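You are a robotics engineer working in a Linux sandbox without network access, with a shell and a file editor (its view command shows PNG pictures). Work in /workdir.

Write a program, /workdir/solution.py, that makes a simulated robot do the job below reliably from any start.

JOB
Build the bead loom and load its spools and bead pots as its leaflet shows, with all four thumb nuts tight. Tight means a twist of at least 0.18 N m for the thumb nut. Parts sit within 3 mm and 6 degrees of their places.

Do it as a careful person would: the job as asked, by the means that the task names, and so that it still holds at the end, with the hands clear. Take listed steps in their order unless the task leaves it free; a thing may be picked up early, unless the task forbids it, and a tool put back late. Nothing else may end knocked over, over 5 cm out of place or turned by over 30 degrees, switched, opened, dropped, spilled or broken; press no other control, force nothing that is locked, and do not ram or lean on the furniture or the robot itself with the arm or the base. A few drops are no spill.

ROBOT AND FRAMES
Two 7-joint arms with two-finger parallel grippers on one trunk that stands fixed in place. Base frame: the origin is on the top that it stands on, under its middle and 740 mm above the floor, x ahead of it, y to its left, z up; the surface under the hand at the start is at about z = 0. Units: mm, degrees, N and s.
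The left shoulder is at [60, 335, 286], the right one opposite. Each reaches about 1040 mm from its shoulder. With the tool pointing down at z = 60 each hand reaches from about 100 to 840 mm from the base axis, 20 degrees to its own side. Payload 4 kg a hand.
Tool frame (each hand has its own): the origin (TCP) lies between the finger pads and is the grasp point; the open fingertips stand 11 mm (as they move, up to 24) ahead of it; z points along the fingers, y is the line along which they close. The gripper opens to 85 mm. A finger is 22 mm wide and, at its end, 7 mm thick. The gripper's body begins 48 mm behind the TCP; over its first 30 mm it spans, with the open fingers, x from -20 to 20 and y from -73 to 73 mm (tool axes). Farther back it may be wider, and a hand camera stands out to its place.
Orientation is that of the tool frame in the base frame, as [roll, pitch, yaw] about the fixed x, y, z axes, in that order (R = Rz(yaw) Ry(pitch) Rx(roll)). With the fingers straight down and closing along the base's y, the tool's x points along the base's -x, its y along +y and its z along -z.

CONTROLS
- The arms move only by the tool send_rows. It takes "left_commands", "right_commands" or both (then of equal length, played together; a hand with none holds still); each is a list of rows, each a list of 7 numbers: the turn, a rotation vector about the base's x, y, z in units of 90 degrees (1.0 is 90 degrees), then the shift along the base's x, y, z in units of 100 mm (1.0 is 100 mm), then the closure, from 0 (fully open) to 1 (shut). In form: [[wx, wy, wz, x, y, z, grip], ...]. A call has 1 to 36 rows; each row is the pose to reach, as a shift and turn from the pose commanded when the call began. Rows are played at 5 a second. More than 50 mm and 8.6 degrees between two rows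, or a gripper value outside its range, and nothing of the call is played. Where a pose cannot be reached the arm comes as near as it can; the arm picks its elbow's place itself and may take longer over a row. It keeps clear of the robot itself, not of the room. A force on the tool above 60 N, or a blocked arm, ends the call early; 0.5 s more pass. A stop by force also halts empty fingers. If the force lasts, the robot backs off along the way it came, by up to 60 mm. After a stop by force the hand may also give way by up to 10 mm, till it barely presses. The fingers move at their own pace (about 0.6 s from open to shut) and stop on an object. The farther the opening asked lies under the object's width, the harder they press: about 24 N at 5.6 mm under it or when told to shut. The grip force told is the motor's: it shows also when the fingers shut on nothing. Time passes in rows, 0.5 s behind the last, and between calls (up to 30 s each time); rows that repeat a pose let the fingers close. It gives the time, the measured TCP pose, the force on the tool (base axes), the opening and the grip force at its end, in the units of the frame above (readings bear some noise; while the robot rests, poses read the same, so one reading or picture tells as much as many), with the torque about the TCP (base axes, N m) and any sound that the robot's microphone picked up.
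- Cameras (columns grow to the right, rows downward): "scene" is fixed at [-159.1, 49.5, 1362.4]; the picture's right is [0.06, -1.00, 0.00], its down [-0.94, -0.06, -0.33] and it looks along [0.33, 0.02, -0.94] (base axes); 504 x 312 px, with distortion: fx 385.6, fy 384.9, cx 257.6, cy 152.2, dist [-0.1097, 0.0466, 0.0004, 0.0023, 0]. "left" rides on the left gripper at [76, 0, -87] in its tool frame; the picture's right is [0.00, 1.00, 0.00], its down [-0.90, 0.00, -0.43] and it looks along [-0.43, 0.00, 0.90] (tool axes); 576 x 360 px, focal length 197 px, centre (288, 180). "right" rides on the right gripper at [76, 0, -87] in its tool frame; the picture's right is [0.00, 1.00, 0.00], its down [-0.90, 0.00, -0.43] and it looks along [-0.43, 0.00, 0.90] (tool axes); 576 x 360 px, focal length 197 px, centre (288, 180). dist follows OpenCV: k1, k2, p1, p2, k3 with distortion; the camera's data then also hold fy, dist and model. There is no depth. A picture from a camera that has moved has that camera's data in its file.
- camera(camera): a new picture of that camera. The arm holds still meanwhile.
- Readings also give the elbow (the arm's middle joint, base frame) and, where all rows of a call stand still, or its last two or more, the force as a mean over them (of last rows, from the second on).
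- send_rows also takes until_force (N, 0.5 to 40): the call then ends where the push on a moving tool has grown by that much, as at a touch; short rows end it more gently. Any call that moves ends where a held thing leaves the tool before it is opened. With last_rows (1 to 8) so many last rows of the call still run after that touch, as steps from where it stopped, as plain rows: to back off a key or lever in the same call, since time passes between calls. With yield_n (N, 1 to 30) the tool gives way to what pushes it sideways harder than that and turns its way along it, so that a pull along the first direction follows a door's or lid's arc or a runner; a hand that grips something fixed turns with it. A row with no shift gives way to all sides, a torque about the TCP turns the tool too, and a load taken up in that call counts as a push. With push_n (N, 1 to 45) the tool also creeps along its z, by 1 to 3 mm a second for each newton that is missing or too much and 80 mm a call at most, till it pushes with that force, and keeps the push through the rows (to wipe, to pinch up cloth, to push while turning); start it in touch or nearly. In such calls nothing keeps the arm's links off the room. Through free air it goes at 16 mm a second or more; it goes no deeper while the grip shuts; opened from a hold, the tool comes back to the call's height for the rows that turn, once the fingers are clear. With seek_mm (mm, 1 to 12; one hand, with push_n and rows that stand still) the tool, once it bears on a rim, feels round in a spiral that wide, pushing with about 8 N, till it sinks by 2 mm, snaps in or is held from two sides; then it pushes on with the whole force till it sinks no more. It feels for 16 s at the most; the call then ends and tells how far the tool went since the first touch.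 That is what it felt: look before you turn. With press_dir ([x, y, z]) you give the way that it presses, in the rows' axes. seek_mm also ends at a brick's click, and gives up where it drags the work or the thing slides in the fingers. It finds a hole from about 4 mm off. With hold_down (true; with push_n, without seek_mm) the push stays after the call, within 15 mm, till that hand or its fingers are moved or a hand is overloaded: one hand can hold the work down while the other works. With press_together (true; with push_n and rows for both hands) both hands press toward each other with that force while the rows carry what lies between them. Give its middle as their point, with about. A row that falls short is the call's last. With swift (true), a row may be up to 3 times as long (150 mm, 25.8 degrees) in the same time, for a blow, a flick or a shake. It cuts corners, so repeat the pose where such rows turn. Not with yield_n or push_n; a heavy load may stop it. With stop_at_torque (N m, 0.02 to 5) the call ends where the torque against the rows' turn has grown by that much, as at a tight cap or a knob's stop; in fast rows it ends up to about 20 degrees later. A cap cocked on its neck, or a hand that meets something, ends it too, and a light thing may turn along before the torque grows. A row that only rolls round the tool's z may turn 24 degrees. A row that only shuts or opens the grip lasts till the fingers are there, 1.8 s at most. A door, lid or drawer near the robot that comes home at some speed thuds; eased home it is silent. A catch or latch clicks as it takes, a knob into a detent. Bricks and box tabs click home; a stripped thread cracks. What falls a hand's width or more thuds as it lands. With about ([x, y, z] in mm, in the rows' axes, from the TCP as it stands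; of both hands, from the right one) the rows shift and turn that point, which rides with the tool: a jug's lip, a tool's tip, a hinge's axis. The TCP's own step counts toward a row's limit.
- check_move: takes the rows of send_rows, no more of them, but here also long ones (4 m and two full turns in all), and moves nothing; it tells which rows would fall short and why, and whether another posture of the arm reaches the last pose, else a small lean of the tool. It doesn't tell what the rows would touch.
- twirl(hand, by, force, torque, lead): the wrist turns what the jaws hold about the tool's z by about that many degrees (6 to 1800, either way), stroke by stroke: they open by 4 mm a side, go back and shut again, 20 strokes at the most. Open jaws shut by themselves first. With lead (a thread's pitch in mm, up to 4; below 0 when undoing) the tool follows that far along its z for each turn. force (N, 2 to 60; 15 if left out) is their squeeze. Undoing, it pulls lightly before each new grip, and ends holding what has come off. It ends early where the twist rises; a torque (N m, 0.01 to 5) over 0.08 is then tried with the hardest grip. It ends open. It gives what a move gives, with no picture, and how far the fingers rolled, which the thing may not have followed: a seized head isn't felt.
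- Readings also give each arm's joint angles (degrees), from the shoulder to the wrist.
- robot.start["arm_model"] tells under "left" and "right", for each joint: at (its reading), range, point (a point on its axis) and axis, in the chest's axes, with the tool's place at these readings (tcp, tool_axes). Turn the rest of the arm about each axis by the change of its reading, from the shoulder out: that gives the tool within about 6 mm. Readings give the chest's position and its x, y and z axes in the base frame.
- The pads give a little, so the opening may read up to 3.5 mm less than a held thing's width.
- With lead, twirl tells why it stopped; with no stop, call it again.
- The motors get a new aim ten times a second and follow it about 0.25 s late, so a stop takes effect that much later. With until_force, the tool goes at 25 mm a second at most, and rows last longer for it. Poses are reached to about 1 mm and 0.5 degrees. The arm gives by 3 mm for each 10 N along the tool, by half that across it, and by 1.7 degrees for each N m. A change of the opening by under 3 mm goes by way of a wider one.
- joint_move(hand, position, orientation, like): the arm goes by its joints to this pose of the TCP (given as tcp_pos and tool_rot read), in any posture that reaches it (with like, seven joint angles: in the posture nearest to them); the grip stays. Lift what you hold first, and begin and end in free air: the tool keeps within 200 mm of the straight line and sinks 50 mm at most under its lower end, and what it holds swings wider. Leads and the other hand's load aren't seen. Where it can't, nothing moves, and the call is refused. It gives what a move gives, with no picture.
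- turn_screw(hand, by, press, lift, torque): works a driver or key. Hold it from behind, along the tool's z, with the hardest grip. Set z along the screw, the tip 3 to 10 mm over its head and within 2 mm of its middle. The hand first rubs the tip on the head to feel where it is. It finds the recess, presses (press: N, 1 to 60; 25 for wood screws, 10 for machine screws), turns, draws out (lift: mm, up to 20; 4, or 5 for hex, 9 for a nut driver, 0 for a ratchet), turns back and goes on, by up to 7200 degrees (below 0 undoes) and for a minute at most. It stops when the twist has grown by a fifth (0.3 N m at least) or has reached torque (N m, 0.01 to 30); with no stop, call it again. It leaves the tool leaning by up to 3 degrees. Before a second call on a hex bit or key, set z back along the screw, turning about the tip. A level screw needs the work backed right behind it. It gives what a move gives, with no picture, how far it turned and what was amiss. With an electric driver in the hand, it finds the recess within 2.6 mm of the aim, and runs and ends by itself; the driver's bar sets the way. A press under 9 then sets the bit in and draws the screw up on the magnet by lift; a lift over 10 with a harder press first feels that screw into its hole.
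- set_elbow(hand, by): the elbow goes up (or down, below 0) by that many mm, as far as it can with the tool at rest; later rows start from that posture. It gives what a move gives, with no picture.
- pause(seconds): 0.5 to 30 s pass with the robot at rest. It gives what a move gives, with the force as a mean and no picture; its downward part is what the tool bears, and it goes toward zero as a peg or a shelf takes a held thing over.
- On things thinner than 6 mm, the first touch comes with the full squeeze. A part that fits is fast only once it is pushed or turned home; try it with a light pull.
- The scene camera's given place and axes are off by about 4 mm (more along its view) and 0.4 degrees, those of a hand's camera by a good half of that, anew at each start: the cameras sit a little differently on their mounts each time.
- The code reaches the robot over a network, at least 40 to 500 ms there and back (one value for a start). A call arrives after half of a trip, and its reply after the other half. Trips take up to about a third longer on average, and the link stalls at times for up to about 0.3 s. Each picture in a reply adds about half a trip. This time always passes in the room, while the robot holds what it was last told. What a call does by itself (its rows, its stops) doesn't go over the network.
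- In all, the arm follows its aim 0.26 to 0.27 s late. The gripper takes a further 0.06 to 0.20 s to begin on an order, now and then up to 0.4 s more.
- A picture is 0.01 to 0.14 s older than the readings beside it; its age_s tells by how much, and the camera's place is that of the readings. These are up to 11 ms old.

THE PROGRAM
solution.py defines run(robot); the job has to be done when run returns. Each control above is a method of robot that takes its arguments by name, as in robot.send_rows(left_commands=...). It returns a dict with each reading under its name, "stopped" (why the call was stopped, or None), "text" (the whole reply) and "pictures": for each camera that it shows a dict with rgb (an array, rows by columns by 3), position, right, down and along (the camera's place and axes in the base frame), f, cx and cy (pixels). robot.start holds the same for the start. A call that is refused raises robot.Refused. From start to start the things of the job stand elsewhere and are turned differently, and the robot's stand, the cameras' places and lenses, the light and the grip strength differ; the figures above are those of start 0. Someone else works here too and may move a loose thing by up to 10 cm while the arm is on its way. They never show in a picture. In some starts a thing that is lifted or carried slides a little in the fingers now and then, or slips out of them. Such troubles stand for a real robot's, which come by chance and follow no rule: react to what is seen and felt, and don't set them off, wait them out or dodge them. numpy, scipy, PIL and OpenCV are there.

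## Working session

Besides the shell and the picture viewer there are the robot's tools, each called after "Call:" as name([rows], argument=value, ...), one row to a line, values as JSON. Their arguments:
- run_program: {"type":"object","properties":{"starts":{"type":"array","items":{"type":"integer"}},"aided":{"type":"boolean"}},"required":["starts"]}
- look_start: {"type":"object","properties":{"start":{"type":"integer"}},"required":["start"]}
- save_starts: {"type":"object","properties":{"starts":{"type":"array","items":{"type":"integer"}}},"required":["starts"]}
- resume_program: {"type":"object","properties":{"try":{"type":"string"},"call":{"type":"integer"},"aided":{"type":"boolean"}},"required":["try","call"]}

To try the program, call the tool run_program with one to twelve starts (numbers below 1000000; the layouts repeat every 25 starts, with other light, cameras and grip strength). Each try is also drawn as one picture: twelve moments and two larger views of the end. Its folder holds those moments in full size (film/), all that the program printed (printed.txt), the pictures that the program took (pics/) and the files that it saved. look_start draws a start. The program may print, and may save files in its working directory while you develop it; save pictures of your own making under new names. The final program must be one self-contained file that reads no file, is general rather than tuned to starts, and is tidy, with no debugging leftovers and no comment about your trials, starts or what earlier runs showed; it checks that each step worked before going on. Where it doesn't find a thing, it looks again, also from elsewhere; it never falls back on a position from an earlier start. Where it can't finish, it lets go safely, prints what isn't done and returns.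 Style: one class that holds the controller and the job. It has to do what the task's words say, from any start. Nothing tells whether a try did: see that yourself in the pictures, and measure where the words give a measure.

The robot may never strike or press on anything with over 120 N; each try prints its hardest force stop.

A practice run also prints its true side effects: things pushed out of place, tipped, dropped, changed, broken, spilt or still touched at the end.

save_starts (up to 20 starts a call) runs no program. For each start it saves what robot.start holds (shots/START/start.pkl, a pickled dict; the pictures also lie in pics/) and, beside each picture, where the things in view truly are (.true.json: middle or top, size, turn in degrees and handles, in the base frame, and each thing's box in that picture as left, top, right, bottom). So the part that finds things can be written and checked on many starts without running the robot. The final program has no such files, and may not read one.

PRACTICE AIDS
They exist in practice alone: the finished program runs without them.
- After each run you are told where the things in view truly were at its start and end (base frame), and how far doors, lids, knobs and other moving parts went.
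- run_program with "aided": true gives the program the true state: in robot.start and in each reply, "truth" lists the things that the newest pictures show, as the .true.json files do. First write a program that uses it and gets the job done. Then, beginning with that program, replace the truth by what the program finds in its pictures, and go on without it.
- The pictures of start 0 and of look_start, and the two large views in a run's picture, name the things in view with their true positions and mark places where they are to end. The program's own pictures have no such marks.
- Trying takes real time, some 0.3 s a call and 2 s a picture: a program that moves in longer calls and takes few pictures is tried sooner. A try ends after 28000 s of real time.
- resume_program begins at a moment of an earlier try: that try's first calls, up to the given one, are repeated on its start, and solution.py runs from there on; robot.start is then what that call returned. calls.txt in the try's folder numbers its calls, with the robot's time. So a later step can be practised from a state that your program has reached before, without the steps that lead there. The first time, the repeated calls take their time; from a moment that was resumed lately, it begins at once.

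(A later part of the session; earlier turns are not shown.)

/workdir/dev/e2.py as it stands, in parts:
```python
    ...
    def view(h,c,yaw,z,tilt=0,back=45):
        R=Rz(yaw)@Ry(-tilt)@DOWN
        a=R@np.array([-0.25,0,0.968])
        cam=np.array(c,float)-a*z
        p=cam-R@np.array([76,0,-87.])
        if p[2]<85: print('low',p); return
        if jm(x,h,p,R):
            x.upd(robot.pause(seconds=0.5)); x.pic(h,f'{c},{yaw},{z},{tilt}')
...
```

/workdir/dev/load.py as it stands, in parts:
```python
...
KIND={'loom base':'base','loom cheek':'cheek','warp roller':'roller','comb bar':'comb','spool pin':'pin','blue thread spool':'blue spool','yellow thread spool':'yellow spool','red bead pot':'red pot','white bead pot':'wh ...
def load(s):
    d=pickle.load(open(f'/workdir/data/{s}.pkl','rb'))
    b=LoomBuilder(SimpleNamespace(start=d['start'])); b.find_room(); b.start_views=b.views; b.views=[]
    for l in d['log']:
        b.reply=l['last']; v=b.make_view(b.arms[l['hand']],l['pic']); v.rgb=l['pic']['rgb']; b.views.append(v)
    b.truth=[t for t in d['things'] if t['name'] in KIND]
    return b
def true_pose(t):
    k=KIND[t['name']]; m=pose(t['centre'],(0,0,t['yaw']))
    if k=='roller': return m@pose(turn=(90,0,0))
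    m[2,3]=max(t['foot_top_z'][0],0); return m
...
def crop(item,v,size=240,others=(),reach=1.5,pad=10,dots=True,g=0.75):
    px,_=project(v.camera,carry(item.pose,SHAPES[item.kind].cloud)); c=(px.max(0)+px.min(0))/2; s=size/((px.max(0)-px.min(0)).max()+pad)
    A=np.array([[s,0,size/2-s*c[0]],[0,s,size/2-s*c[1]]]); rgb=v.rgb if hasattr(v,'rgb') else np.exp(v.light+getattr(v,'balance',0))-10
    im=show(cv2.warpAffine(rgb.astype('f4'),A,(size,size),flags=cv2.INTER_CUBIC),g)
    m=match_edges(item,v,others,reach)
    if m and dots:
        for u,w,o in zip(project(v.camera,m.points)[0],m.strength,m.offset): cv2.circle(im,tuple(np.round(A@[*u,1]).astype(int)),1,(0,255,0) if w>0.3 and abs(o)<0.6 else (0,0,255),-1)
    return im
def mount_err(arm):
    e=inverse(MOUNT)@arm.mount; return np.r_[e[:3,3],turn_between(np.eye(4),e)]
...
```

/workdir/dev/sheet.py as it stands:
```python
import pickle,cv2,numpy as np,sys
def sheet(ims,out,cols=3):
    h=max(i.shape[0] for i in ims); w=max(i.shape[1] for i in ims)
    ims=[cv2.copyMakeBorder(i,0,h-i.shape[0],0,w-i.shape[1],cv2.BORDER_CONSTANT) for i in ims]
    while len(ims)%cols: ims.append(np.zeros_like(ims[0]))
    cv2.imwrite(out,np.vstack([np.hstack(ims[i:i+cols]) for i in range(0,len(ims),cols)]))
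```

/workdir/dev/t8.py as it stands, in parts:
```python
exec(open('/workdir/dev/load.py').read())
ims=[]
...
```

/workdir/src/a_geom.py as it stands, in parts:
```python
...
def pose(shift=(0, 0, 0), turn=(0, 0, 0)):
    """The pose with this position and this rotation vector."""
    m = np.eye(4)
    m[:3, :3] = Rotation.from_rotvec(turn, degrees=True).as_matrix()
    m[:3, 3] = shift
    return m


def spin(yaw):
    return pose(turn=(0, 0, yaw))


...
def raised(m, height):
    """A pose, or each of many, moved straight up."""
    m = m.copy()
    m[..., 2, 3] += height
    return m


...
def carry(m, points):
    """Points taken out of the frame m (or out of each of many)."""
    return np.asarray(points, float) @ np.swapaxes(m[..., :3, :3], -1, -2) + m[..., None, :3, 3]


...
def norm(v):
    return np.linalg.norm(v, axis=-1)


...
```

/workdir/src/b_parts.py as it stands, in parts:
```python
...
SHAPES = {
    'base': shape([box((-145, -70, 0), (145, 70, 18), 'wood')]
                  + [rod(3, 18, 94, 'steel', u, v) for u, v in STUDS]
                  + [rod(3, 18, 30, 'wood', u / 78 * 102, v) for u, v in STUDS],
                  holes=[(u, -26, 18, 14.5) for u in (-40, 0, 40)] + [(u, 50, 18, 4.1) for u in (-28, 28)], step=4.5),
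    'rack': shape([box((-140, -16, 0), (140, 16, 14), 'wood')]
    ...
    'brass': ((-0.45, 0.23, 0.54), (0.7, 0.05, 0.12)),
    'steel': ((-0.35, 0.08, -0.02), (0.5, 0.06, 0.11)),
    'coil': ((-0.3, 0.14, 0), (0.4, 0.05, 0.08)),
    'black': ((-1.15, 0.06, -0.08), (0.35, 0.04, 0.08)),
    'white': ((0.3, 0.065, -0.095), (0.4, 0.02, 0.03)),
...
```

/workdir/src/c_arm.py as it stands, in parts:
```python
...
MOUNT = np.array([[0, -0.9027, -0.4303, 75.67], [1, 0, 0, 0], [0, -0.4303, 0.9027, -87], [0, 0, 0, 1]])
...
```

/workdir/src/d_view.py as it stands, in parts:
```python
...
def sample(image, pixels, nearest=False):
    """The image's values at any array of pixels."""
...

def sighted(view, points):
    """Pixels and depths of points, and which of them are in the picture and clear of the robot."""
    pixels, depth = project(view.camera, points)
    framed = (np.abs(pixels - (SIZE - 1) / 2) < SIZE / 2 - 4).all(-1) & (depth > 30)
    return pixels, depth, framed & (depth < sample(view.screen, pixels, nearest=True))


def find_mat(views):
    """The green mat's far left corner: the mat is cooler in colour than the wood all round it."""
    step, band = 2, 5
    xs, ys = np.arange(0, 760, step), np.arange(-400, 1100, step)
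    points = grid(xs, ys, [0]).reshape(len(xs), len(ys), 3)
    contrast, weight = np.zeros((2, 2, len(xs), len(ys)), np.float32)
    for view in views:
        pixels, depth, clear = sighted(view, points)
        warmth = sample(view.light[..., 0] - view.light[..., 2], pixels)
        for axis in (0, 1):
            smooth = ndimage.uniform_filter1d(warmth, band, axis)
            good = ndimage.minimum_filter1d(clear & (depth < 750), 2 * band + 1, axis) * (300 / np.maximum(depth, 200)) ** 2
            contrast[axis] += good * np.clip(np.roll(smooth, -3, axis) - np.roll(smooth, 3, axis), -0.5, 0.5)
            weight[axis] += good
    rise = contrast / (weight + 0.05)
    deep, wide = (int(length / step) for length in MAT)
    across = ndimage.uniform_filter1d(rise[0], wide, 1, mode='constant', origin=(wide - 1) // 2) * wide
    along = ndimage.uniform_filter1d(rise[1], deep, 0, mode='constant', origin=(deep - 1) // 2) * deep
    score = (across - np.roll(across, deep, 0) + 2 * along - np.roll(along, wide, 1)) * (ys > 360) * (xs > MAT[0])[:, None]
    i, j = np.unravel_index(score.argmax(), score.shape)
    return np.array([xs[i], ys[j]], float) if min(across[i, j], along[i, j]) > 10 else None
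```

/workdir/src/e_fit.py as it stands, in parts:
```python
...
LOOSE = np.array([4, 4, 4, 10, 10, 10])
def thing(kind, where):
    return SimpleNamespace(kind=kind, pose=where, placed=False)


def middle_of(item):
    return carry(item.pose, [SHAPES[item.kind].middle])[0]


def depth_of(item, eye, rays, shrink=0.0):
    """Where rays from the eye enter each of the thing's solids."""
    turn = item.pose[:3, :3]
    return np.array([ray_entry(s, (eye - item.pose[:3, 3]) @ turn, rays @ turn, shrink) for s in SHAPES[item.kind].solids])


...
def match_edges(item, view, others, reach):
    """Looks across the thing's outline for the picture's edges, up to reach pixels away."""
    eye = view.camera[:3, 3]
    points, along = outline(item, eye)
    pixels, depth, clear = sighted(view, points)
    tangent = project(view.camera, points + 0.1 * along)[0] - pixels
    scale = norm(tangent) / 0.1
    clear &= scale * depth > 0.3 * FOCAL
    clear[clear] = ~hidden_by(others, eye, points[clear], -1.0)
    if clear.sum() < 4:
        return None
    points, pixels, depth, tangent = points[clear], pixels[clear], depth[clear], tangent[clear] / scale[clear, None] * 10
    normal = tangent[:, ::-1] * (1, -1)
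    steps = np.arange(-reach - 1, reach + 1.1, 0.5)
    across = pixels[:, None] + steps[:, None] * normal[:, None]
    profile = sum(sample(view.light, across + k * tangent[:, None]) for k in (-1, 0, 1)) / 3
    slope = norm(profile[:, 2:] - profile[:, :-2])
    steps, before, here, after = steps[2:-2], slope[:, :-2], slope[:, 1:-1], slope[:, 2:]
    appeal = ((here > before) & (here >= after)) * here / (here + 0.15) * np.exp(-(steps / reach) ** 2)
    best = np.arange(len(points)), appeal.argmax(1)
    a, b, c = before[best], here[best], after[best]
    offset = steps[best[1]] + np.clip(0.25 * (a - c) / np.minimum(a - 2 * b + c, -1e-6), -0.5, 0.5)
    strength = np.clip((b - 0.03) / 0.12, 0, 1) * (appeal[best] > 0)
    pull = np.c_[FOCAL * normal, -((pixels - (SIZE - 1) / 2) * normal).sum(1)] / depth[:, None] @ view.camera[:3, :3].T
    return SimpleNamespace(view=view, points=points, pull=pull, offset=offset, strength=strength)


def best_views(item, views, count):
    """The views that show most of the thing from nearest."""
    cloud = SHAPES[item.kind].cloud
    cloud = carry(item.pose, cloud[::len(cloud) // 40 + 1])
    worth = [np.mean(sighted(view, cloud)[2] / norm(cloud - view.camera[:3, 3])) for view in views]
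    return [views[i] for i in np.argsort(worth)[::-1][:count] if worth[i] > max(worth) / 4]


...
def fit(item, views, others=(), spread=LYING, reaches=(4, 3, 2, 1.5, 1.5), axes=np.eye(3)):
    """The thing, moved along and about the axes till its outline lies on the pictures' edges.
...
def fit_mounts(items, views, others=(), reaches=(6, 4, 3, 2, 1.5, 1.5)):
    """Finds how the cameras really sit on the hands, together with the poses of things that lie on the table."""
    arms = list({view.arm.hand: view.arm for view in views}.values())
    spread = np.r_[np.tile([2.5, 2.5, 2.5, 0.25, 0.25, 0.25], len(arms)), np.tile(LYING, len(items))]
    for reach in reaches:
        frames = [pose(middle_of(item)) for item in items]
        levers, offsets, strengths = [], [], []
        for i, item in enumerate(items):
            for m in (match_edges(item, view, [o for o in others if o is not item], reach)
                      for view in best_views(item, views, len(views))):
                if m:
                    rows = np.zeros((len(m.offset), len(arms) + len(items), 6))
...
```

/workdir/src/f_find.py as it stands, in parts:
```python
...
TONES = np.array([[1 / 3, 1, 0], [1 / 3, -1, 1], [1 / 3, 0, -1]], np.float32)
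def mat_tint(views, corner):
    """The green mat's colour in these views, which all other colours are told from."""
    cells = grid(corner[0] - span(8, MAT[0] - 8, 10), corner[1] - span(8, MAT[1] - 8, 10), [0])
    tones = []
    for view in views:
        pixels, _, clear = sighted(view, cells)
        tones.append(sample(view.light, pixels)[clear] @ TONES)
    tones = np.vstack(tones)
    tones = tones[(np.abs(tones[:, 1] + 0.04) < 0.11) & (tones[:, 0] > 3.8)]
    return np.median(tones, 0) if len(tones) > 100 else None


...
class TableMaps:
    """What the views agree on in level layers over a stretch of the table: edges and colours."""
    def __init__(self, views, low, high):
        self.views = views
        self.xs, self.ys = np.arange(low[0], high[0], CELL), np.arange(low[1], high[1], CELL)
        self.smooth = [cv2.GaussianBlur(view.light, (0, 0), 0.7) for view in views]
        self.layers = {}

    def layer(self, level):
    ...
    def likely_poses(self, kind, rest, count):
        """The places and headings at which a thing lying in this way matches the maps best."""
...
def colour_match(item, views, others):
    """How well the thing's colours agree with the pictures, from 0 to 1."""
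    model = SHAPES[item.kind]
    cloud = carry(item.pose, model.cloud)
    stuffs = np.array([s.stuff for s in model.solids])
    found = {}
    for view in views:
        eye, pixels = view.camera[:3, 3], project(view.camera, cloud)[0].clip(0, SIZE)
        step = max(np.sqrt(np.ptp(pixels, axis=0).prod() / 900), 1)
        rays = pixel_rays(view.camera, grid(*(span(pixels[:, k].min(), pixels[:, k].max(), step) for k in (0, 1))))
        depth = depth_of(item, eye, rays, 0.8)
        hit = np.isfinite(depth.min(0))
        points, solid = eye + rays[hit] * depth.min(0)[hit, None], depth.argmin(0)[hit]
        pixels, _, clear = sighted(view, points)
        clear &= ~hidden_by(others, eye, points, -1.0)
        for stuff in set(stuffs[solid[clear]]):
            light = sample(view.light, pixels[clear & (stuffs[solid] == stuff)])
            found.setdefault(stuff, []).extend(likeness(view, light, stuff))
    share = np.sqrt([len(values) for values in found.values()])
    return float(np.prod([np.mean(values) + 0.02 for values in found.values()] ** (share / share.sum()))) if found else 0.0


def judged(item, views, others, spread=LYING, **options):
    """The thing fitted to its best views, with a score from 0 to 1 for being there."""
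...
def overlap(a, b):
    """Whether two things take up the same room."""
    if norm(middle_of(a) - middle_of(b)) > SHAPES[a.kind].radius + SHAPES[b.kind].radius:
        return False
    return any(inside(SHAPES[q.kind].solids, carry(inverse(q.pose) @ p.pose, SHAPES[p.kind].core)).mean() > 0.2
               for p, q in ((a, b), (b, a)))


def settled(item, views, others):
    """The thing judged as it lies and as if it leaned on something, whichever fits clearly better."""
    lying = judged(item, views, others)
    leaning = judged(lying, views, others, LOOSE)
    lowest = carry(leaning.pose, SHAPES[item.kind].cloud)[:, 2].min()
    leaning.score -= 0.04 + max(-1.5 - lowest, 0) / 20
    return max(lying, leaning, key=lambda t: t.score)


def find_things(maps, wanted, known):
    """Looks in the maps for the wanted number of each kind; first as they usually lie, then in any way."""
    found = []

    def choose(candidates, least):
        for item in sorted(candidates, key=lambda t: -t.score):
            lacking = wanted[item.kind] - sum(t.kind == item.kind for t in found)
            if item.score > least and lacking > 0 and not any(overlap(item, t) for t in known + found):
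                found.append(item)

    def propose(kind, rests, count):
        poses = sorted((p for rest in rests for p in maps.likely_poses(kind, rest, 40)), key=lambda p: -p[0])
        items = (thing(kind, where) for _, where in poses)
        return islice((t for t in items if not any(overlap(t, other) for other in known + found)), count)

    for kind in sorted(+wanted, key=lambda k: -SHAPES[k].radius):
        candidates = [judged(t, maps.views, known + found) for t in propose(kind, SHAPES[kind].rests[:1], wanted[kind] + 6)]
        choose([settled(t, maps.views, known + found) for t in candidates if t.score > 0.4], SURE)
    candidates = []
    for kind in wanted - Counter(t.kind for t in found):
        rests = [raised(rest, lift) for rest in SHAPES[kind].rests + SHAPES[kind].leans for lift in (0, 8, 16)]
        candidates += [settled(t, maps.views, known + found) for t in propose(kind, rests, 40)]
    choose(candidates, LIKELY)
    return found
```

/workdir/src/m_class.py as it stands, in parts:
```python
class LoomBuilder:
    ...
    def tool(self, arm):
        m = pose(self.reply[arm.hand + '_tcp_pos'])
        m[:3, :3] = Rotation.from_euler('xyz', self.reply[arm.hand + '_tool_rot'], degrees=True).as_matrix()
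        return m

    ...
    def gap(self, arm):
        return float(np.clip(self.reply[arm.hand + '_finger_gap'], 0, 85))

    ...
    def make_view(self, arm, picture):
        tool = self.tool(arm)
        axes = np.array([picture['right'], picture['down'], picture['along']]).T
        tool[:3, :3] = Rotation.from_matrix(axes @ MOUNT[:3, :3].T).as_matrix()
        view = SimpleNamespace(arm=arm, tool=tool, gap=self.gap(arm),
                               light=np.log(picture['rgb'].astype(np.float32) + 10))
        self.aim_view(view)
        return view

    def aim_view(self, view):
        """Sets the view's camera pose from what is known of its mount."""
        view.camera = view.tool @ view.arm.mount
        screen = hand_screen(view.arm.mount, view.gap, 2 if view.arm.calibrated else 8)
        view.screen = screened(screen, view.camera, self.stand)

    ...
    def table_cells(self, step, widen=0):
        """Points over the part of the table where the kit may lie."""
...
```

View /workdir/v/a.png

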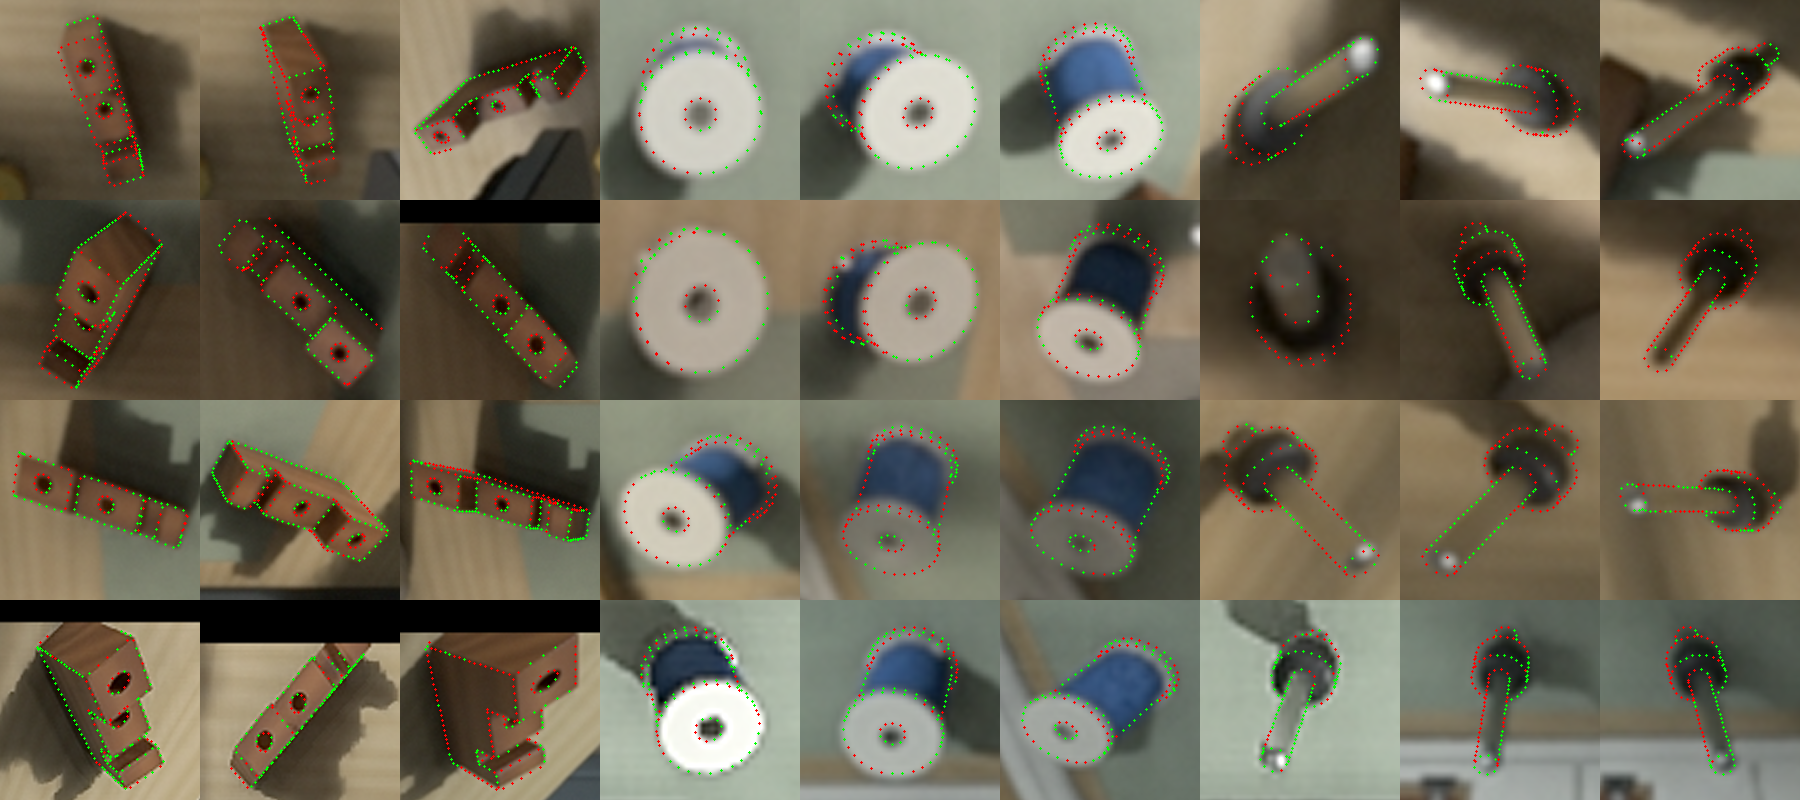

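```bash
cd /workdir && python3 - <<'EOF'
p='/workdir/src/d_view.py'; s=open(p).read()
s=s.replace('''def sighted(view, points):''','''def sharpened(rgb):
    """The picture, sharpened till its edges are about as steep as a good camera's."""
    def steepness(image):
        slope = np.hypot(*np.gradient(image.mean(2)))
        return np.sort(slope, None)[-3000:].mean()

    rgb = rgb.astype(np.float32)
    detail, soft = rgb - cv2.GaussianBlur(rgb, (0, 0), 1.0), steepness(cv2.GaussianBlur(rgb, (0, 0), 1.5))
    amounts = [0, 0.7, 1.4, 2.1]
    amount = np.interp(1.9 * soft, [steepness(rgb + k * detail) for k in amounts], amounts)
    return np.maximum(rgb + np.float32(amount) * detail, 0)


def light_at(view, pixels):
    """The logarithm of the picture's values, in which a shadow changes no colour."""
    return np.log(sample(view.rgb, pixels) + 10)


def sighted(view, points):''')
s=s.replace("warmth = sample(view.light[..., 0] - view.light[..., 2], pixels)","warmth = light_at(view, pixels) @ (1, 0, -1)")
open(p,'w').write(s)
p='/workdir/src/m_class.py'; s=open(p).read()
s=s.replace("""gap=self.gap(arm),
                               light=np.log(picture['rgb'].astype(np.float32) + 10))""","""gap=self.gap(arm), rgb=sharpened(picture['rgb']))""")
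open(p,'w').write(s)
p='/workdir/src/e_fit.py'; s=open(p).read()
s=s.replace("""sum(sample(view.light, across + k * tangent[:, None]) for k in (-1, 0, 1)) / 3
    slope = norm(profile[:, 2:] - profile[:, :-2])""","""sum(sample(view.rgb, across + k * tangent[:, None]) for k in (-1, 0, 1)) / 3
    slope = norm((profile[:, 2:] - profile[:, :-2]) / (profile.mean(1, keepdims=True) + 10))""")
s=s.replace("[2.5, 2.5, 2.5, 0.25, 0.25, 0.25]","[2.5, 2.5, 5, 0.25, 0.25, 0.25]")
open(p,'w').write(s)
p='/workdir/src/f_find.py'; s=open(p).read()
s=s.replace("sample(view.light, pixels)[clear] @ TONES","light_at(view, pixels)[clear] @ TONES")
s=s.replace("[cv2.GaussianBlur(view.light, (0, 0), 0.7) for view in views]","[np.log(cv2.GaussianBlur(view.rgb, (0, 0), 0.7) + 10) for view in views]")
s=s.replace("light = sample(view.light, pixels[clear & (stuffs[solid] == stuff)])","light = light_at(view, pixels[clear & (stuffs[solid] == stuff)])")
open(p,'w').write(s)
p='/workdir/dev/load.py'; s=open(p).read()
s=s.replace(" v.rgb=l['pic']['rgb'];"," v.raw=l['pic']['rgb'];")
open(p,'w').write(s)
EOF
cat > dev/t9.py <<'EOF'
exec(open('/workdir/dev/load.py').read())
def steep(image): return np.sort(np.hypot(*np.gradient(image.mean(2))), None)[-3000:].mean()
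for s in (1,2,3,10,12,18,20,23):
    b=load(s); out=[]
    for h in b.arms:
        r=[steep(v.raw.astype('f4'))/steep(cv2.GaussianBlur(v.raw.astype('f4'),(0,0),1.5)) for v in b.views if v.arm.hand==h]
        r2=[steep(v.rgb)/steep(cv2.GaussianBlur(v.raw.astype('f4'),(0,0),1.5)) for v in b.views if v.arm.hand==h]
        if r: out.append(f'{h} {np.mean(r):.2f}±{np.std(r):.2f}->{np.mean(r2):.2f}')
    for FOCAL in (194.6,195.6,196.6,197.6,198.6):
        T=[thing(KIND[t['name']],true_pose(t)) for t in b.truth if not t['tilt']]
        for a in b.arms.values(): a.mount=MOUNT
        for v in b.views: v.camera=v.tool@MOUNT
        fit_mounts([T[0]],b.views); fit_mounts(T,b.views,reaches=(3,2,1.5))
        out.append('%.3f'%np.mean([fit(x,b.views,reaches=(1.5,)).support for x in T]))
        if FOCAL==196.6: out.append(str([round(float(mount_err(a)[2]),1) for a in b.arms.values()]))
    FOCAL=196.6; print(s,*out)
EOF
python3 dev/t9.py
```

```text
1 left 2.60±0.04->2.60 right 2.03±0.11->2.03 0.731 0.737 0.741 [-0.5, 1.2] 0.739 0.734
2 left 2.89±0.20->2.89 0.784 0.792 0.796 [-4.7, 0.0] 0.794 0.788
3 left 2.69±0.19->2.69 right 2.33±0.13->2.33 0.764 0.772 0.774 [-1.5, -0.2] 0.771 0.762
10 left 2.53±0.20->2.53 right 1.79±0.02->1.90 0.697 0.703 0.705 [-0.8, 7.8] 0.703 0.695
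12 left 1.81±0.07->1.91 right 1.99±0.09->2.00 0.697 0.706 0.708 [-1.3, -5.5] 0.705 0.697
18 left 1.64±0.04->1.90 0.633 0.637 0.639 [6.2, 0.0] 0.639 0.636
20 left 1.68±0.06->1.90 0.638 0.644 0.648 [1.3, 0.0] 0.647 0.643
23 right 1.60±0.03->1.90 0.604 0.610 0.612 [0.0, 1.1] 0.609 0.602
```

```bash
cd /workdir && sed -i 's/amounts = \[0, 0.7, 1.4, 2.1\]/amounts = [0, 1, 2, 3.5]/; s/np.interp(1.9 \* soft/np.interp(2.3 * soft/' src/d_view.py && cat > dev/par.sh <<'EOF'
#!/bin/bash
export OMP_NUM_THREADS=1 OPENBLAS_NUM_THREADS=1
python3 $1 $(seq 0 2 24) > /workdir/v/o1.txt 2>&1 &
python3 $1 $(seq 1 2 24) > /workdir/v/o2.txt 2>&1; wait
cat /workdir/v/o1.txt /workdir/v/o2.txt | sort -n -s
EOF
chmod +x dev/par.sh; dev/par.sh dev/t6.py
```

```text
0 31s base 0.43/0.33 {} [] [nut [219, -47, 12] t57 0.65] [pin [160, -90, 31] t0 0.51] [pin [84, 180, 31] t0 0.47]
1 21s base 0.48/0.33 {'nut': 1} [] 
2 19s base 0.48/0.35 {} [] [teal pot [582, 760, 15] t0 0.44]
3 16s base 0.57/0.36 {} [] 
4 14s base 0.58/0.33 {} [] 
5 21s base 0.47/0.35 {} [] [roller [396, 97, 13] t0 0.61] [nut [154, 25, 8] t0 0.50]
6 20s base 0.49/0.37 {} [] [nut [171, 352, 8] t0 0.49]
7 24s base 0.51/0.32 {} [('pin', array([214., 223.,  31.]))] [nut [210, 508, 9] t5 0.61] [pin [-11, 388, 31] t0 0.49] [pin [188, 219, 7] t97 0.47]
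8 23s base 0.47/0.31 {} [] [pin [91, 117, 31] t0 0.53] [nut [144, 31, 11] t28 0.60] [nut [158, 98, 22] t3 0.54]
9 22s base 0.55/0.34 {} [] [pin [108, 451, 31] t0 0.44]
10 23s base 0.37/0.30 {} [] [nut [180, 133, 22] t3 0.66]
11 15s base 0.44/0.34 {} [] 
12 25s base 0.48/0.34 {} [] [pin [129, 146, 31] t0 0.48]
13 30s base 0.50/0.35 {} [] [nut [226, 500, 21] t2 0.53] [nut [158, 264, 8] t0 0.50] [pin [171, 415, 31] t0 0.49]
14 22s base 0.37/0.30 {} [] [pin [139, 48, 31] t0 0.53] [nut [270, 234, 9] t178 0.52]
15 24s base 0.47/0.31 {} [] [nut [416, 540, 8] t3 0.68] [pin [62, 255, 31] t0 0.50]
16 20s base 0.38/0.32 {} [] [nut [215, 535, 22] t6 0.63]
17 33s base 0.52/0.33 {'nut': 1} [] [nut [404, 488, 9] t4 0.69] [pin [32, 124, 31] t0 0.43]
18 31s base 0.40/0.32 {'pin': 2} [('pin', array([137., 382.,  31.])), ('pin', array([152., 252.,  31.]))] [roller [373, 311, 12] t0 0.52] [white pot [468, 452, 16] t0 0.53] [roller [238, 686, 12] t0 0.51]
19 29s base 0.52/0.36 {'pin': 1} [('pin', array([104., 556.,  31.]))] [nut [142, 296, 9] t3 0.51] [pin [46, 186, 31] t0 0.42]
20 29s base 0.50/0.35 {'nut': 1, 'pin': 1} [('pin', array([123., 399.,  31.]))] [pin [257, 150, 31] t0 0.54]
21 15s base 0.47/0.32 {} [] 
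22 22s base 0.45/0.32 {} [] [nut [162, 295, 22] t1 0.57] [nut [227, 411, 8] t180 0.56]
23 45s base 0.48/0.34 {'pin': 2} [('pin', array([ 74., 190.,  31.])), ('pin', array([95., 12., 31.]))] [roller [434, 319, 12] t0 0.53] [blue spool [479, -109, 18] t0 0.53] [red pot [467, 5, 16] t0 0.52] [teal pot [468, 90, 16] t0 0.54] [nut [155, 38, 8] t0 0.50] [comb [487, -163, 9] t0 0.49] [nut [110, -38, 8] t0 0.48] [roller [378, -148, 12] t0 0.48]
24 22s base 0.49/0.34 {} [] [nut [211, -6, 22] t0 0.54]
```

```bash
cd /workdir && cat >> dev/load.py <<'EOF'
def ready(s):
    b=load(s); F=pickle.load(open(f'/workdir/data/found{s}.pkl','rb'))
    for h,a in b.arms.items():
        a.mount=F['mounts'][h]; a.calibrated=True
        tint=mat_tint([v for v in b.views+b.start_views if v.arm is a],b.corner)
        if tint is not None: a.tint=tint
    for v in b.views: b.aim_view(v)
    b.things=F['things']; b.odd=F['odd']; return b
EOF
cat > dev/t10.py <<'EOF'
exec(open('/workdir/dev/load.py').read())
ims=[]
for s in (1,17,20):
    b=ready(s); cells=b.table_cells(30); low,high=cells.min(0)-30,cells.max(0)+30; M=TableMaps(b.views,low,high)
    L=M.layer(3)['brass'].copy()
    for t in b.things:
        if t.kind in('nut','yellow spool'): L[np.hypot(M.xs[:,None]-middle_of(t)[0],M.ys-middle_of(t)[1])<25]=0
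    L=cv2.GaussianBlur(L,(0,0),2); i,j=np.unravel_index(L.argmax(),L.shape); t=thing('nut',pose((M.xs[i],M.ys[j],0))); f=settled(t,b.views,b.things)
    print(s,L.max(),middle_of(t),middle_of(f),f.support,f.colour,f.pose[:3,2])
    r=[crop(f,v,200,pad=30) for v in best_views(t,b.views,6)]; ims+=r+[r[0]*0]*(6-len(r))
for s in (7,):
    b=ready(s); t=thing('pin',pose((214,223,0))); r=[crop(t,v,200,pad=50,dots=False) for v in best_views(t,b.views,6)]; ims+=r+[r[0]*0]*(6-len(r))
sheet(ims,'/workdir/v/a.png',6)
for s in (9,17,18,19,20,23):
    b=ready(s); cells=b.table_cells(30); low,high=cells.min(0)-30,cells.max(0)+30; M=TableMaps(b.views,low,high)
    O=[t for t in b.things if t.kind!='pin']
    P=[(sc,thing('pin',p)) for sc,p in M.likely_poses('pin',SHAPES['pin'].rests[0],200)]; P=[p for p in P if not any(overlap(p[1],o) for o in O)]
    for t in b.truth:
        if t['name']=='spool pin':
            t=thing('pin',true_pose(t)); f=judged(t,b.views,O); rank=[(k,round(float(p[0]),2)) for k,p in enumerate(P) if norm(middle_of(p[1])-middle_of(t))<6]
            print(s,middle_of(t),'sup %.2f col %.2f'%(f.support,f.colour),rank,'top %.2f'%P[0][0],len(best_views(t,b.views,6)))
    print('   false',np.sort([judged(p[1],b.views,O).score for p in P[:20]])[::-1][:5])
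EOF
python3 dev/t10.py
```

```text
1 0.6573333 [179.44 263.     8.  ] [180.36 263.03   8.  ] 0.4710309816573439 0.5875152945518494 [-0.  0.  1.]
17 0.78370315 [132.94 338.     8.  ] [132.39 337.82   8.  ] 0.49991379226365806 0.6453481316566467 [-0. -0.  1.]
20 0.6827512 [252.94 265.     8.  ] [254.93 265.06   8.  ] 0.42864158793365437 0.5585842728614807 [-0. -0.  1.]
9 [282.99 222.93  31.  ] sup 0.74 col 0.81 [(0, 0.36)] top 0.36 6
9 [107.96 450.94  31.  ] sup 0.62 col 0.49 [(1, 0.35)] top 0.36 4
   false [0.66 0.44 0.25 0.24 0.22]
17 [206.99 166.93  31.  ] sup 0.69 col 0.81 [(0, 0.36)] top 0.36 6
17 [ 32.03 123.94  31.  ] sup 0.69 col 0.37 [(1, 0.34)] top 0.36 6
   false [0.64 0.43 0.27 0.23 0.21]
18 [136.94 381.97  31.  ] sup 0.59 col 0.53 [(1, 0.18)] top 0.25 6
18 [152.03 252.06  31.  ] sup 0.61 col 0.42 [(0, 0.25)] top 0.25 6
   false [0.43 0.39 0.27 0.26 0.24]
19 [103.94 555.97  31.  ] sup 0.74 col 0.31 [(1, 0.29)] top 0.32 6
19 [ 47.03 185.94  31.  ] sup 0.69 col 0.38 [(0, 0.32)] top 0.32 6
   false [0.42 0.41 0.25 0.24 0.22]
20 [122.93 399.    31.  ] sup 0.59 col 0.32 [(1, 0.21)] top 0.38 6
20 [255.94 151.03  31.  ] sup 0.60 col 0.79 [(0, 0.38)] top 0.38 6
   false [0.54 0.33 0.25 0.24 0.23]
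23 [ 73.95 190.05  31.  ] sup 0.60 col 0.41 [(0, 0.34)] top 0.34 6
23 [94.93 11.98 31.  ] sup 0.63 col 0.43 [(1, 0.33)] top 0.34 6
   false [0.41 0.39 0.34 0.32 0.3 ]
```

View /workdir/v/a.png

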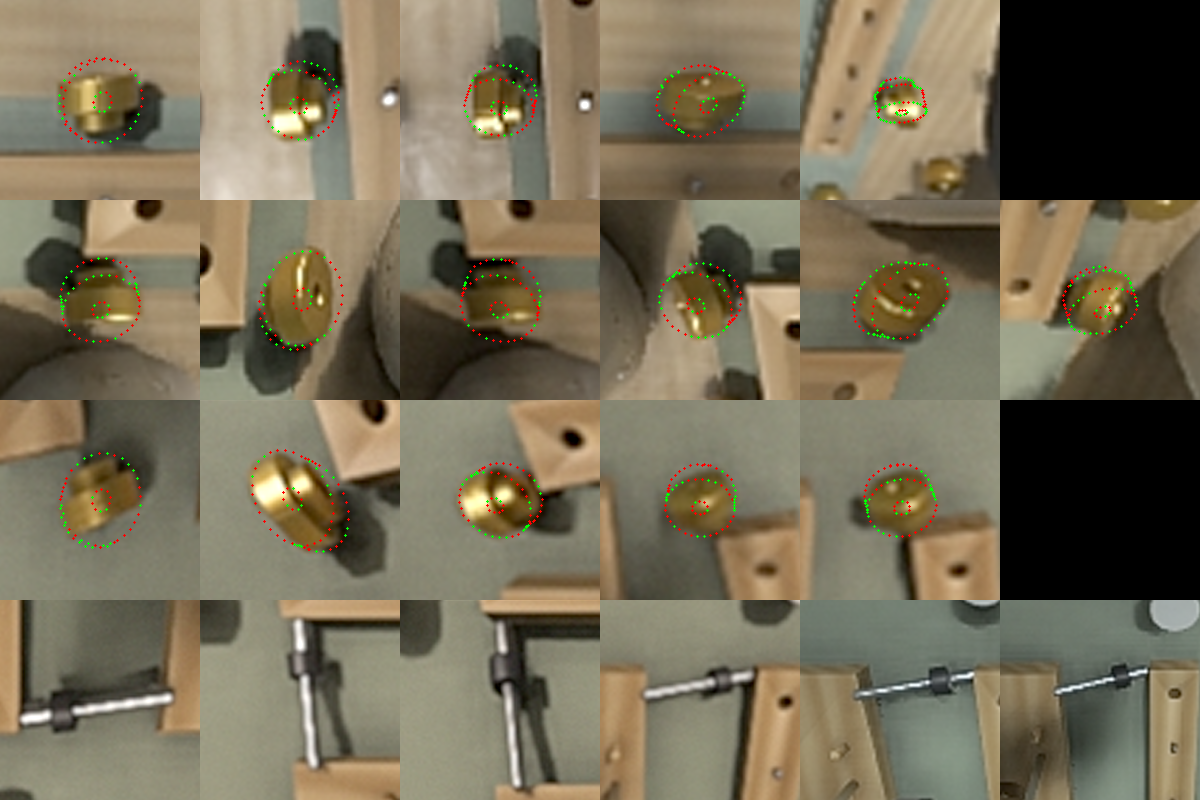

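```bash
cd /workdir && python3 - <<'EOF'
p='/workdir/src/b_parts.py'; s=open(p).read()
s=s.replace("'steel': ((-0.35, 0.08, -0.02), (0.5, 0.06, 0.11)),","'steel': ((-0.3, 0.11, 0.02), (0.6, 0.09, 0.15)),")
s=s.replace("'black': ((-1.15, 0.06, -0.08), (0.35, 0.04, 0.08)),","'black': ((-1.15, 0.08, -0.04), (0.4, 0.06, 0.11)),")
open(p,'w').write(s)
EOF
cat > dev/t11.py <<'EOF'
exec(open('/workdir/dev/load.py').read())
ims=[]
for s,k,c in ((1,'nut',(180,263)),(20,'nut',(253,265)),(7,'pin',(214,223))):
    b=ready(s); c=np.array(c); M=TableMaps(b.views,c-70,c+70); O=[t for t in b.things if norm(middle_of(t)[:2]-c)>30]; R=[]
    for ri,rest in enumerate(SHAPES[k].rests+SHAPES[k].leans):
        for lift in (0,8):
            for sc,p in M.likely_poses(k,raised(rest,lift),1):
                t=thing(k,p); f=settled(t,b.views,O); R.append(f); print(s,ri,lift,'%.2f'%sc,middle_of(t),p[:3,2],'->',middle_of(f),f.pose[:3,2],'%.2f %.2f'%(f.support,f.colour),any(overlap(f,o) for o in O))
    f=max(R,key=lambda t:t.score); r=[crop(f,v,200,pad=10) for v in best_views(f,b.views,6)]; ims+=r+[r[0]*0]*(6-len(r))
sheet(ims,'/workdir/v/a.png',6)
EOF
python3 dev/t11.py
```

```text
1 0 0 0.49 [125.  245.5   8. ] [0. 0. 1.] -> [124.04 245.98   8.  ] [-0. -0.  1.] 0.80 0.00 True
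1 0 8 0.33 [125. 243.  16.] [0. 0. 1.] -> [125.17 243.31  16.  ] [0. 0. 1.] 0.42 0.66 True
1 1 0 0.36 [122.5  245.5   11.86] [ 0.73 -0.42  0.54] -> [122.62 246.77  11.86] [ 0.73 -0.41  0.54] 0.48 0.70 True
1 1 8 0.30 [122.5  243.    19.86] [0.84 0.   0.54] -> [123.01 244.21  14.87] [ 0.81 -0.05  0.59] 0.38 0.68 True
1 2 0 0.24 [122.5  243.    12.84] [0.26 0.97 0.  ] -> [123.44 242.45  12.84] [ 0.29  0.96 -0.  ] 0.38 0.73 True
1 2 8 0.23 [125.   238.    20.84] [0. 1. 0.] -> [125.76 239.97  19.16] [0.1  0.99 0.06] 0.38 0.67 True
1 3 0 0.31 [122.5 245.5   8. ] [ 0.  0. -1.] -> [123.36 247.69  10.97] [ 0.02 -0.15 -0.99] 0.40 0.66 True
1 3 8 0.34 [125.  245.5  16. ] [ 0.  0. -1.] -> [124.53 244.85  16.  ] [-0. -0. -1.] 0.41 0.71 True
1 4 0 0.42 [122.5  243.    11.24] [0.41 0.23 0.88] -> [122.94 244.21  11.24] [0.4  0.24 0.88] 0.50 0.70 True
1 4 8 0.29 [125.   240.5   19.24] [0.23 0.41 0.88] -> [124.28 242.35  15.45] [0.19 0.54 0.82] 0.43 0.68 True
1 5 0 0.31 [125.   245.5   14.38] [-0.62  0.17 -0.77] -> [125.54 245.14  14.38] [-0.63  0.14 -0.77] 0.37 0.72 True
1 5 8 0.24 [125.   240.5   22.38] [ 0.    0.64 -0.77] -> [124.56 240.84  22.38] [ 0.02  0.64 -0.77] 0.31 0.67 False
20 0 0 0.26 [255.5 265.    8. ] [0. 0. 1.] -> [255.19 264.89   8.  ] [-0. -0.  1.] 0.43 0.56 False
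20 0 8 0.13 [255.5 270.   16. ] [0. 0. 1.] -> [256.47 270.67  16.  ] [-0.  0.  1.] 0.37 0.45 False
20 1 0 0.25 [255.5  262.5   11.86] [0.22 0.81 0.54] -> [255.03 261.36  11.86] [0.18 0.82 0.54] 0.45 0.52 False
20 1 8 0.19 [255.5  262.5   19.86] [-0.73 -0.42  0.54] -> [256.82 261.73  19.86] [-0.7  -0.47  0.54] 0.39 0.51 False
20 2 0 0.27 [255.5  260.    12.84] [-0.26  0.97  0.  ] -> [256.62 261.24  12.84] [-0.38  0.92  0.  ] 0.53 0.56 False
20 2 8 0.13 [255.5  267.5   20.84] [0.71 0.71 0.  ] -> [255.51 267.63  20.84] [ 0.66  0.75 -0.  ] 0.37 0.48 False
20 3 0 0.21 [258.  267.5   8. ] [ 0.  0. -1.] -> [257.64 267.65   8.  ] [ 0. -0. -1.] 0.36 0.48 False
20 3 8 0.23 [255.5 265.   16. ] [ 0.  0. -1.] -> [254.82 265.3   16.  ] [ 0.  0. -1.] 0.40 0.56 False
20 4 0 0.29 [255.5  265.    11.24] [0.12 0.45 0.88] -> [255.47 264.28  11.24] [0.13 0.45 0.88] 0.45 0.56 False
20 4 8 0.13 [255.5  267.5   19.24] [0.   0.47 0.88] -> [257.   268.81  19.24] [0.01 0.47 0.88] 0.38 0.44 False
20 5 0 0.21 [253.   265.    14.38] [ 0.32  0.56 -0.77] -> [253.64 265.32  14.38] [ 0.31  0.56 -0.77] 0.42 0.55 False
20 5 8 0.13 [255.5  262.5   22.38] [-0.45 -0.45 -0.77] -> [256.06 261.77  22.38] [-0.46 -0.45 -0.77] 0.29 0.45 False
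7 0 0 0.14 [204. 233.  31.] [0. 0. 1.] -> [204.39 232.56  31.  ] [-0. -0.  1.] 0.28 0.68 False
7 0 8 0.14 [161.5 163.   39. ] [0. 0. 1.] -> [161.32 161.55  39.  ] [-0. -0.  1.] 0.10 0.80 True
7 1 0 0.32 [211.5 228.    6.9] [ 0.92  0.37 -0.12] -> [211.46 226.78   6.9 ] [ 0.94  0.33 -0.12] 0.52 0.75 False
7 1 8 0.28 [211.5 225.5  14.9] [ 0.96  0.25 -0.12] -> [212.93 225.63  11.85] [0.97 0.23 0.05] 0.58 0.76 False
7 2 0 0.37 [214.   223.    13.11] [0.94 0.12 0.31] -> [214.15 224.26  13.11] [0.95 0.08 0.31] 0.65 0.73 False
7 2 8 0.28 [214.   220.5   21.11] [0.95 0.   0.31] -> [213.74 221.6   16.82] [0.98 0.04 0.2 ] 0.50 0.70 False
7 3 0 0.18 [201.5  213.    24.19] [ 0.02 -0.71  0.71] -> [201.89 213.28  24.19] [-0.05 -0.71  0.71] 0.32 0.75 False
7 3 8 0.17 [169.   165.5   32.19] [-0.59 -0.39  0.71] -> [169.11 164.92  32.19] [-0.6  -0.37  0.71] 0.19 0.77 True
```

View /workdir/v/a.png

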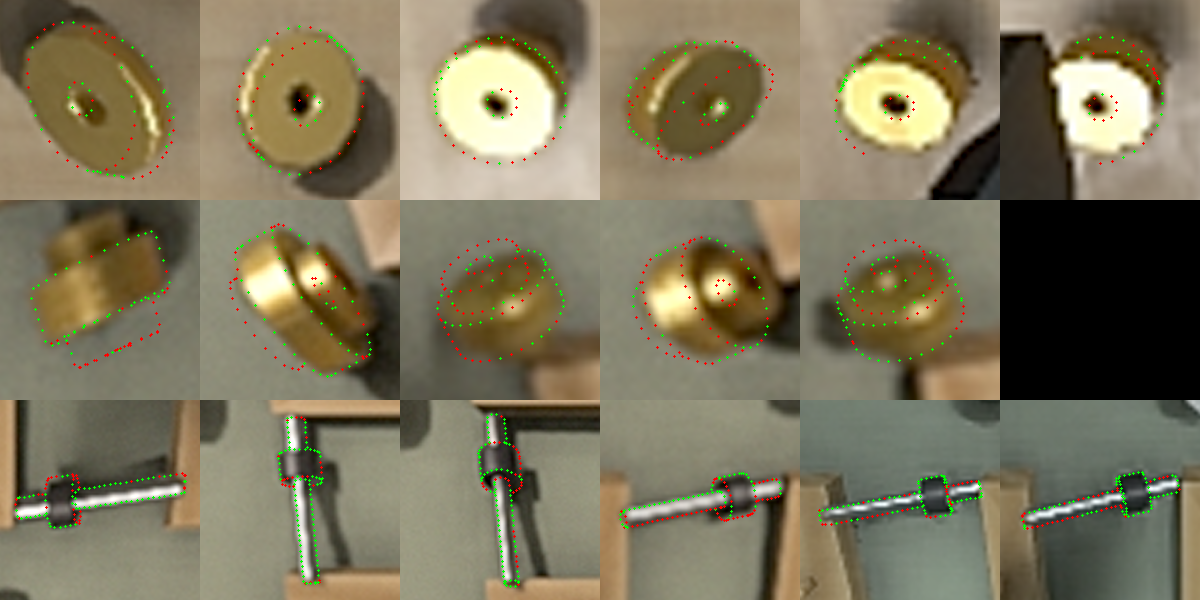

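```bash
cd /workdir && python3 - <<'EOF'
p='/workdir/src/f_find.py'; s=open(p).read()
a=s.index("def settled("); b=s.index("def find_things(")
s=s[:a]+'''def tilt_from(rest, where):
    """The angle between the sides that are up in two poses of a thing."""
    return np.degrees(np.arccos(np.clip(rest[2, :3] @ where[2, :3], -1, 1)))


def standing(item):
    """The thing set straight on the table, the rack or the base if it nearly stands so, else None."""
    model = SHAPES[item.kind]
    for variant in variants(item.kind, item.pose):
        if tilt_from(model.rests[0], variant) < 11:
            turn = variant[:3, :3] @ model.rests[0][:3, :3].T
            where = spin(np.degrees(np.arctan2(turn[1, 0] - turn[0, 1], turn[0, 0] + turn[1, 1]))) @ model.rests[0]
            shift = middle_of(item) - carry(where, [model.middle])[0]
            for floor in (0, 14, 18):
                if abs(shift[2] - floor) < 3.5:
                    return thing(item.kind, pose((shift[0], shift[1], floor)) @ where)
    return None


def settled(item, views, others):
    """The thing fitted in the way that it lies: standing straight, or else leaning or tumbled."""
    starts = [item]
    if SHAPES[item.kind].round and len(SHAPES[item.kind].flips) == 1:
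        widest = max(SHAPES[item.kind].solids, key=lambda s: s.half[0] ** 2 * min(s.half[2], 10))
        starts.append(thing(item.kind, item.pose @ pose(2 * widest.centre, (0, 180, 0))))
    found = [judged(t, views, others) for t in [standing(item)] if t]
    for start in starts:
        leaning = judged(start, views, others, LOOSE)
        lowest = carry(leaning.pose, SHAPES[item.kind].cloud)[:, 2].min()
        leaning.score -= 0.04 + max(-1.5 - lowest, 0) / 20
        found.append(judged(standing(leaning), views, others) if standing(leaning) else leaning)
    return max(found, key=lambda t: t.score)


'''+s[b:]
s=s.replace("for t in propose(kind, rests, 40)]","for t in propose(kind, rests, 24 * count)]")
s=s.replace("    for kind in wanted - Counter(t.kind for t in found):","    for kind, count in (wanted - Counter(t.kind for t in found)).items():")
open(p,'w').write(s)
p='/workdir/src/e_fit.py'; s=open(p).read()
s=s.replace('''def depth_of(''','''def variants(kind, where):
    """All poses in which a thing looks as it does in this one; a round thing's in steps, from one with y level."""
    model, turns = SHAPES[kind], [np.eye(4)]
    if model.round:
        level = np.degrees(np.arctan2(where[2, 1], where[2, 0])) if abs(where[2, 2]) < 0.999 else 0
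        turns = [spin(level + angle) for angle in range(0, 360, 15)]
    return np.array([where @ turn @ flip for turn in turns for flip in model.flips])


def depth_of(''')
s=s.replace("SimpleNamespace(kind=kind, pose=where, placed=False)","SimpleNamespace(kind=kind, pose=where, seat=None)")
open(p,'w').write(s)
EOF
dev/par.sh dev/t6.py
```

```text
0 22s base 0.43/0.33 {} [] [nut [219, -47, 12] t58 0.62]
1 21s base 0.48/0.33 {'nut': 1} [] 
2 20s base 0.48/0.35 {} [] [teal pot [582, 760, 15] t0 0.44]
3 16s base 0.57/0.36 {} [] 
4 17s base 0.58/0.33 {} [] 
5 22s base 0.47/0.35 {} [] [nut [154, 25, 8] t0 0.51]
6 21s base 0.49/0.37 {} [] [nut [171, 352, 8] t0 0.49]
7 24s base 0.51/0.32 {} [] [pin [214, 224, 14] t71 0.53]
8 28s base 0.47/0.31 {} [] [nut [144, 30, 11] t27 0.61] [nut [158, 98, 22] t0 0.57]
9 16s base 0.55/0.34 {} [] [pin [108, 451, 31] t0 0.53]
10 24s base 0.37/0.30 {} [] [nut [180, 132, 22] t0 0.70]
11 17s base 0.44/0.34 {} [] 
12 17s base 0.48/0.34 {} [] 
13 25s base 0.50/0.35 {} [] [nut [226, 500, 22] t0 0.53] [nut [158, 264, 8] t0 0.51]
14 22s base 0.37/0.30 {} [] [nut [269, 234, 8] t173 0.46]
15 15s base 0.47/0.31 {} [] 
16 21s base 0.38/0.32 {} [] [nut [215, 534, 22] t0 0.67]
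17 24s base 0.52/0.33 {'nut': 1} [] 
18 27s base 0.40/0.32 {'pin': 1} [('pin', array([137., 382.,  31.]))] [roller [238, 686, 12] t0 0.53] [roller [373, 311, 12] t0 0.53] [white pot [468, 452, 16] t0 0.53] [pin [152, 252, 31] t0 0.50]
19 20s base 0.52/0.36 {} [] [nut [142, 296, 8] t0 0.51]
20 29s base 0.50/0.35 {} [] [nut [254, 267, 12] t92 0.48] [pin [122, 398, 31] t0 0.46]
21 17s base 0.47/0.32 {} [] 
22 27s base 0.45/0.32 {} [] [nut [162, 295, 22] t0 0.61] [nut [227, 411, 9] t177 0.54]
23 47s base 0.48/0.34 {} [] [blue spool [479, -109, 18] t0 0.53] [red pot [467, 5, 16] t0 0.52] [teal pot [468, 90, 16] t0 0.54] [pin [95, 12, 31] t0 0.52] [pin [74, 190, 31] t0 0.51] [roller [378, -148, 12] t0 0.51] [nut [155, 38, 8] t0 0.50] [comb [487, -163, 9] t0 0.49] [nut [110, -38, 8] t0 0.48]
24 23s base 0.49/0.34 {} [] [nut [211, -6, 22] t0 0.58]
```

```bash
cd /workdir && cat > dev/t11.py <<'EOF'
exec(open('/workdir/dev/load.py').read())
ims=[]
for s,k,c in ((1,'nut',(180,263)),(17,'nut',(132,338)),(14,'nut',(269,234)),(22,'nut',(227,411)),(18,'pin',(137,382))):
    b=ready(s); c=np.array(c); M=TableMaps(b.views,c-30,c+30); O=[t for t in b.things if norm(middle_of(t)[:2]-c)>15]; R=[]
    for ri,rest in enumerate(SHAPES[k].rests+SHAPES[k].leans):
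        for sc,p in M.likely_poses(k,rest,1):
            t=thing(k,p); f=settled(t,b.views,O); R.append(f); f.sc=sc; f.ri=ri
    R.sort(key=lambda t:-t.score)
    for f in R[:3]: print(s,f.ri,'%.2f'%f.sc,middle_of(f),f.pose[:3,2],'%.2f %.2f %.2f'%(f.support,f.colour,f.score),any(overlap(f,o) for o in O))
    f=R[0]; r=[crop(f,v,170,pad=10) for v in best_views(f,b.views,6)]; ims+=r+[r[0]*0]*(6-len(r))
sheet(ims,'/workdir/v/a.png',6)
EOF
python3 dev/t11.py
```

```text
1 0 0.21 [183.12 267.16   8.  ] [ 0. -0.  1.] 0.48 0.49 0.33 False
1 2 0.19 [182.8  264.19  11.9 ] [ 0.06  1.   -0.03] 0.49 0.55 0.33 False
1 1 0.20 [178.56 260.11  13.32] [-0.29  0.81 -0.51] 0.47 0.61 0.31 False
17 1 0.33 [133.93 337.3   10.69] [-0.8  -0.07  0.59] 0.74 0.72 0.59 False
17 0 0.25 [132.49 337.82   8.  ] [-0. -0.  1.] 0.50 0.64 0.40 False
17 2 0.21 [134.11 336.46  13.92] [-1.    0.05 -0.03] 0.52 0.66 0.38 False
14 3 0.43 [269.59 233.98   8.52] [ 0.04  0.02 -1.  ] 0.68 0.67 0.51 False
14 0 0.35 [270.03 234.35   8.  ] [-0. -0.  1.] 0.58 0.61 0.46 False
14 4 0.38 [271.61 237.45   9.85] [-0.23 -0.45  0.86] 0.63 0.58 0.43 False
22 3 0.50 [226.8  410.93   8.72] [ 0.    0.03 -1.  ] 0.69 0.72 0.55 False
22 0 0.39 [226.86 410.66   8.  ] [ 0. -0.  1.] 0.51 0.64 0.41 False
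22 1 0.37 [228.13 411.03  10.83] [-0.07 -0.82  0.57] 0.54 0.69 0.41 False
18 0 0.21 [136.49 382.31  31.  ] [ 0. -0.  1.] 0.58 0.76 0.51 False
18 3 0.18 [129.71 389.63  26.56] [-0.46  0.53  0.71] 0.39 0.68 0.28 False
18 1 0.20 [130.92 375.13   6.23] [-0.55 -0.82 -0.15] 0.39 0.66 0.27 False
```

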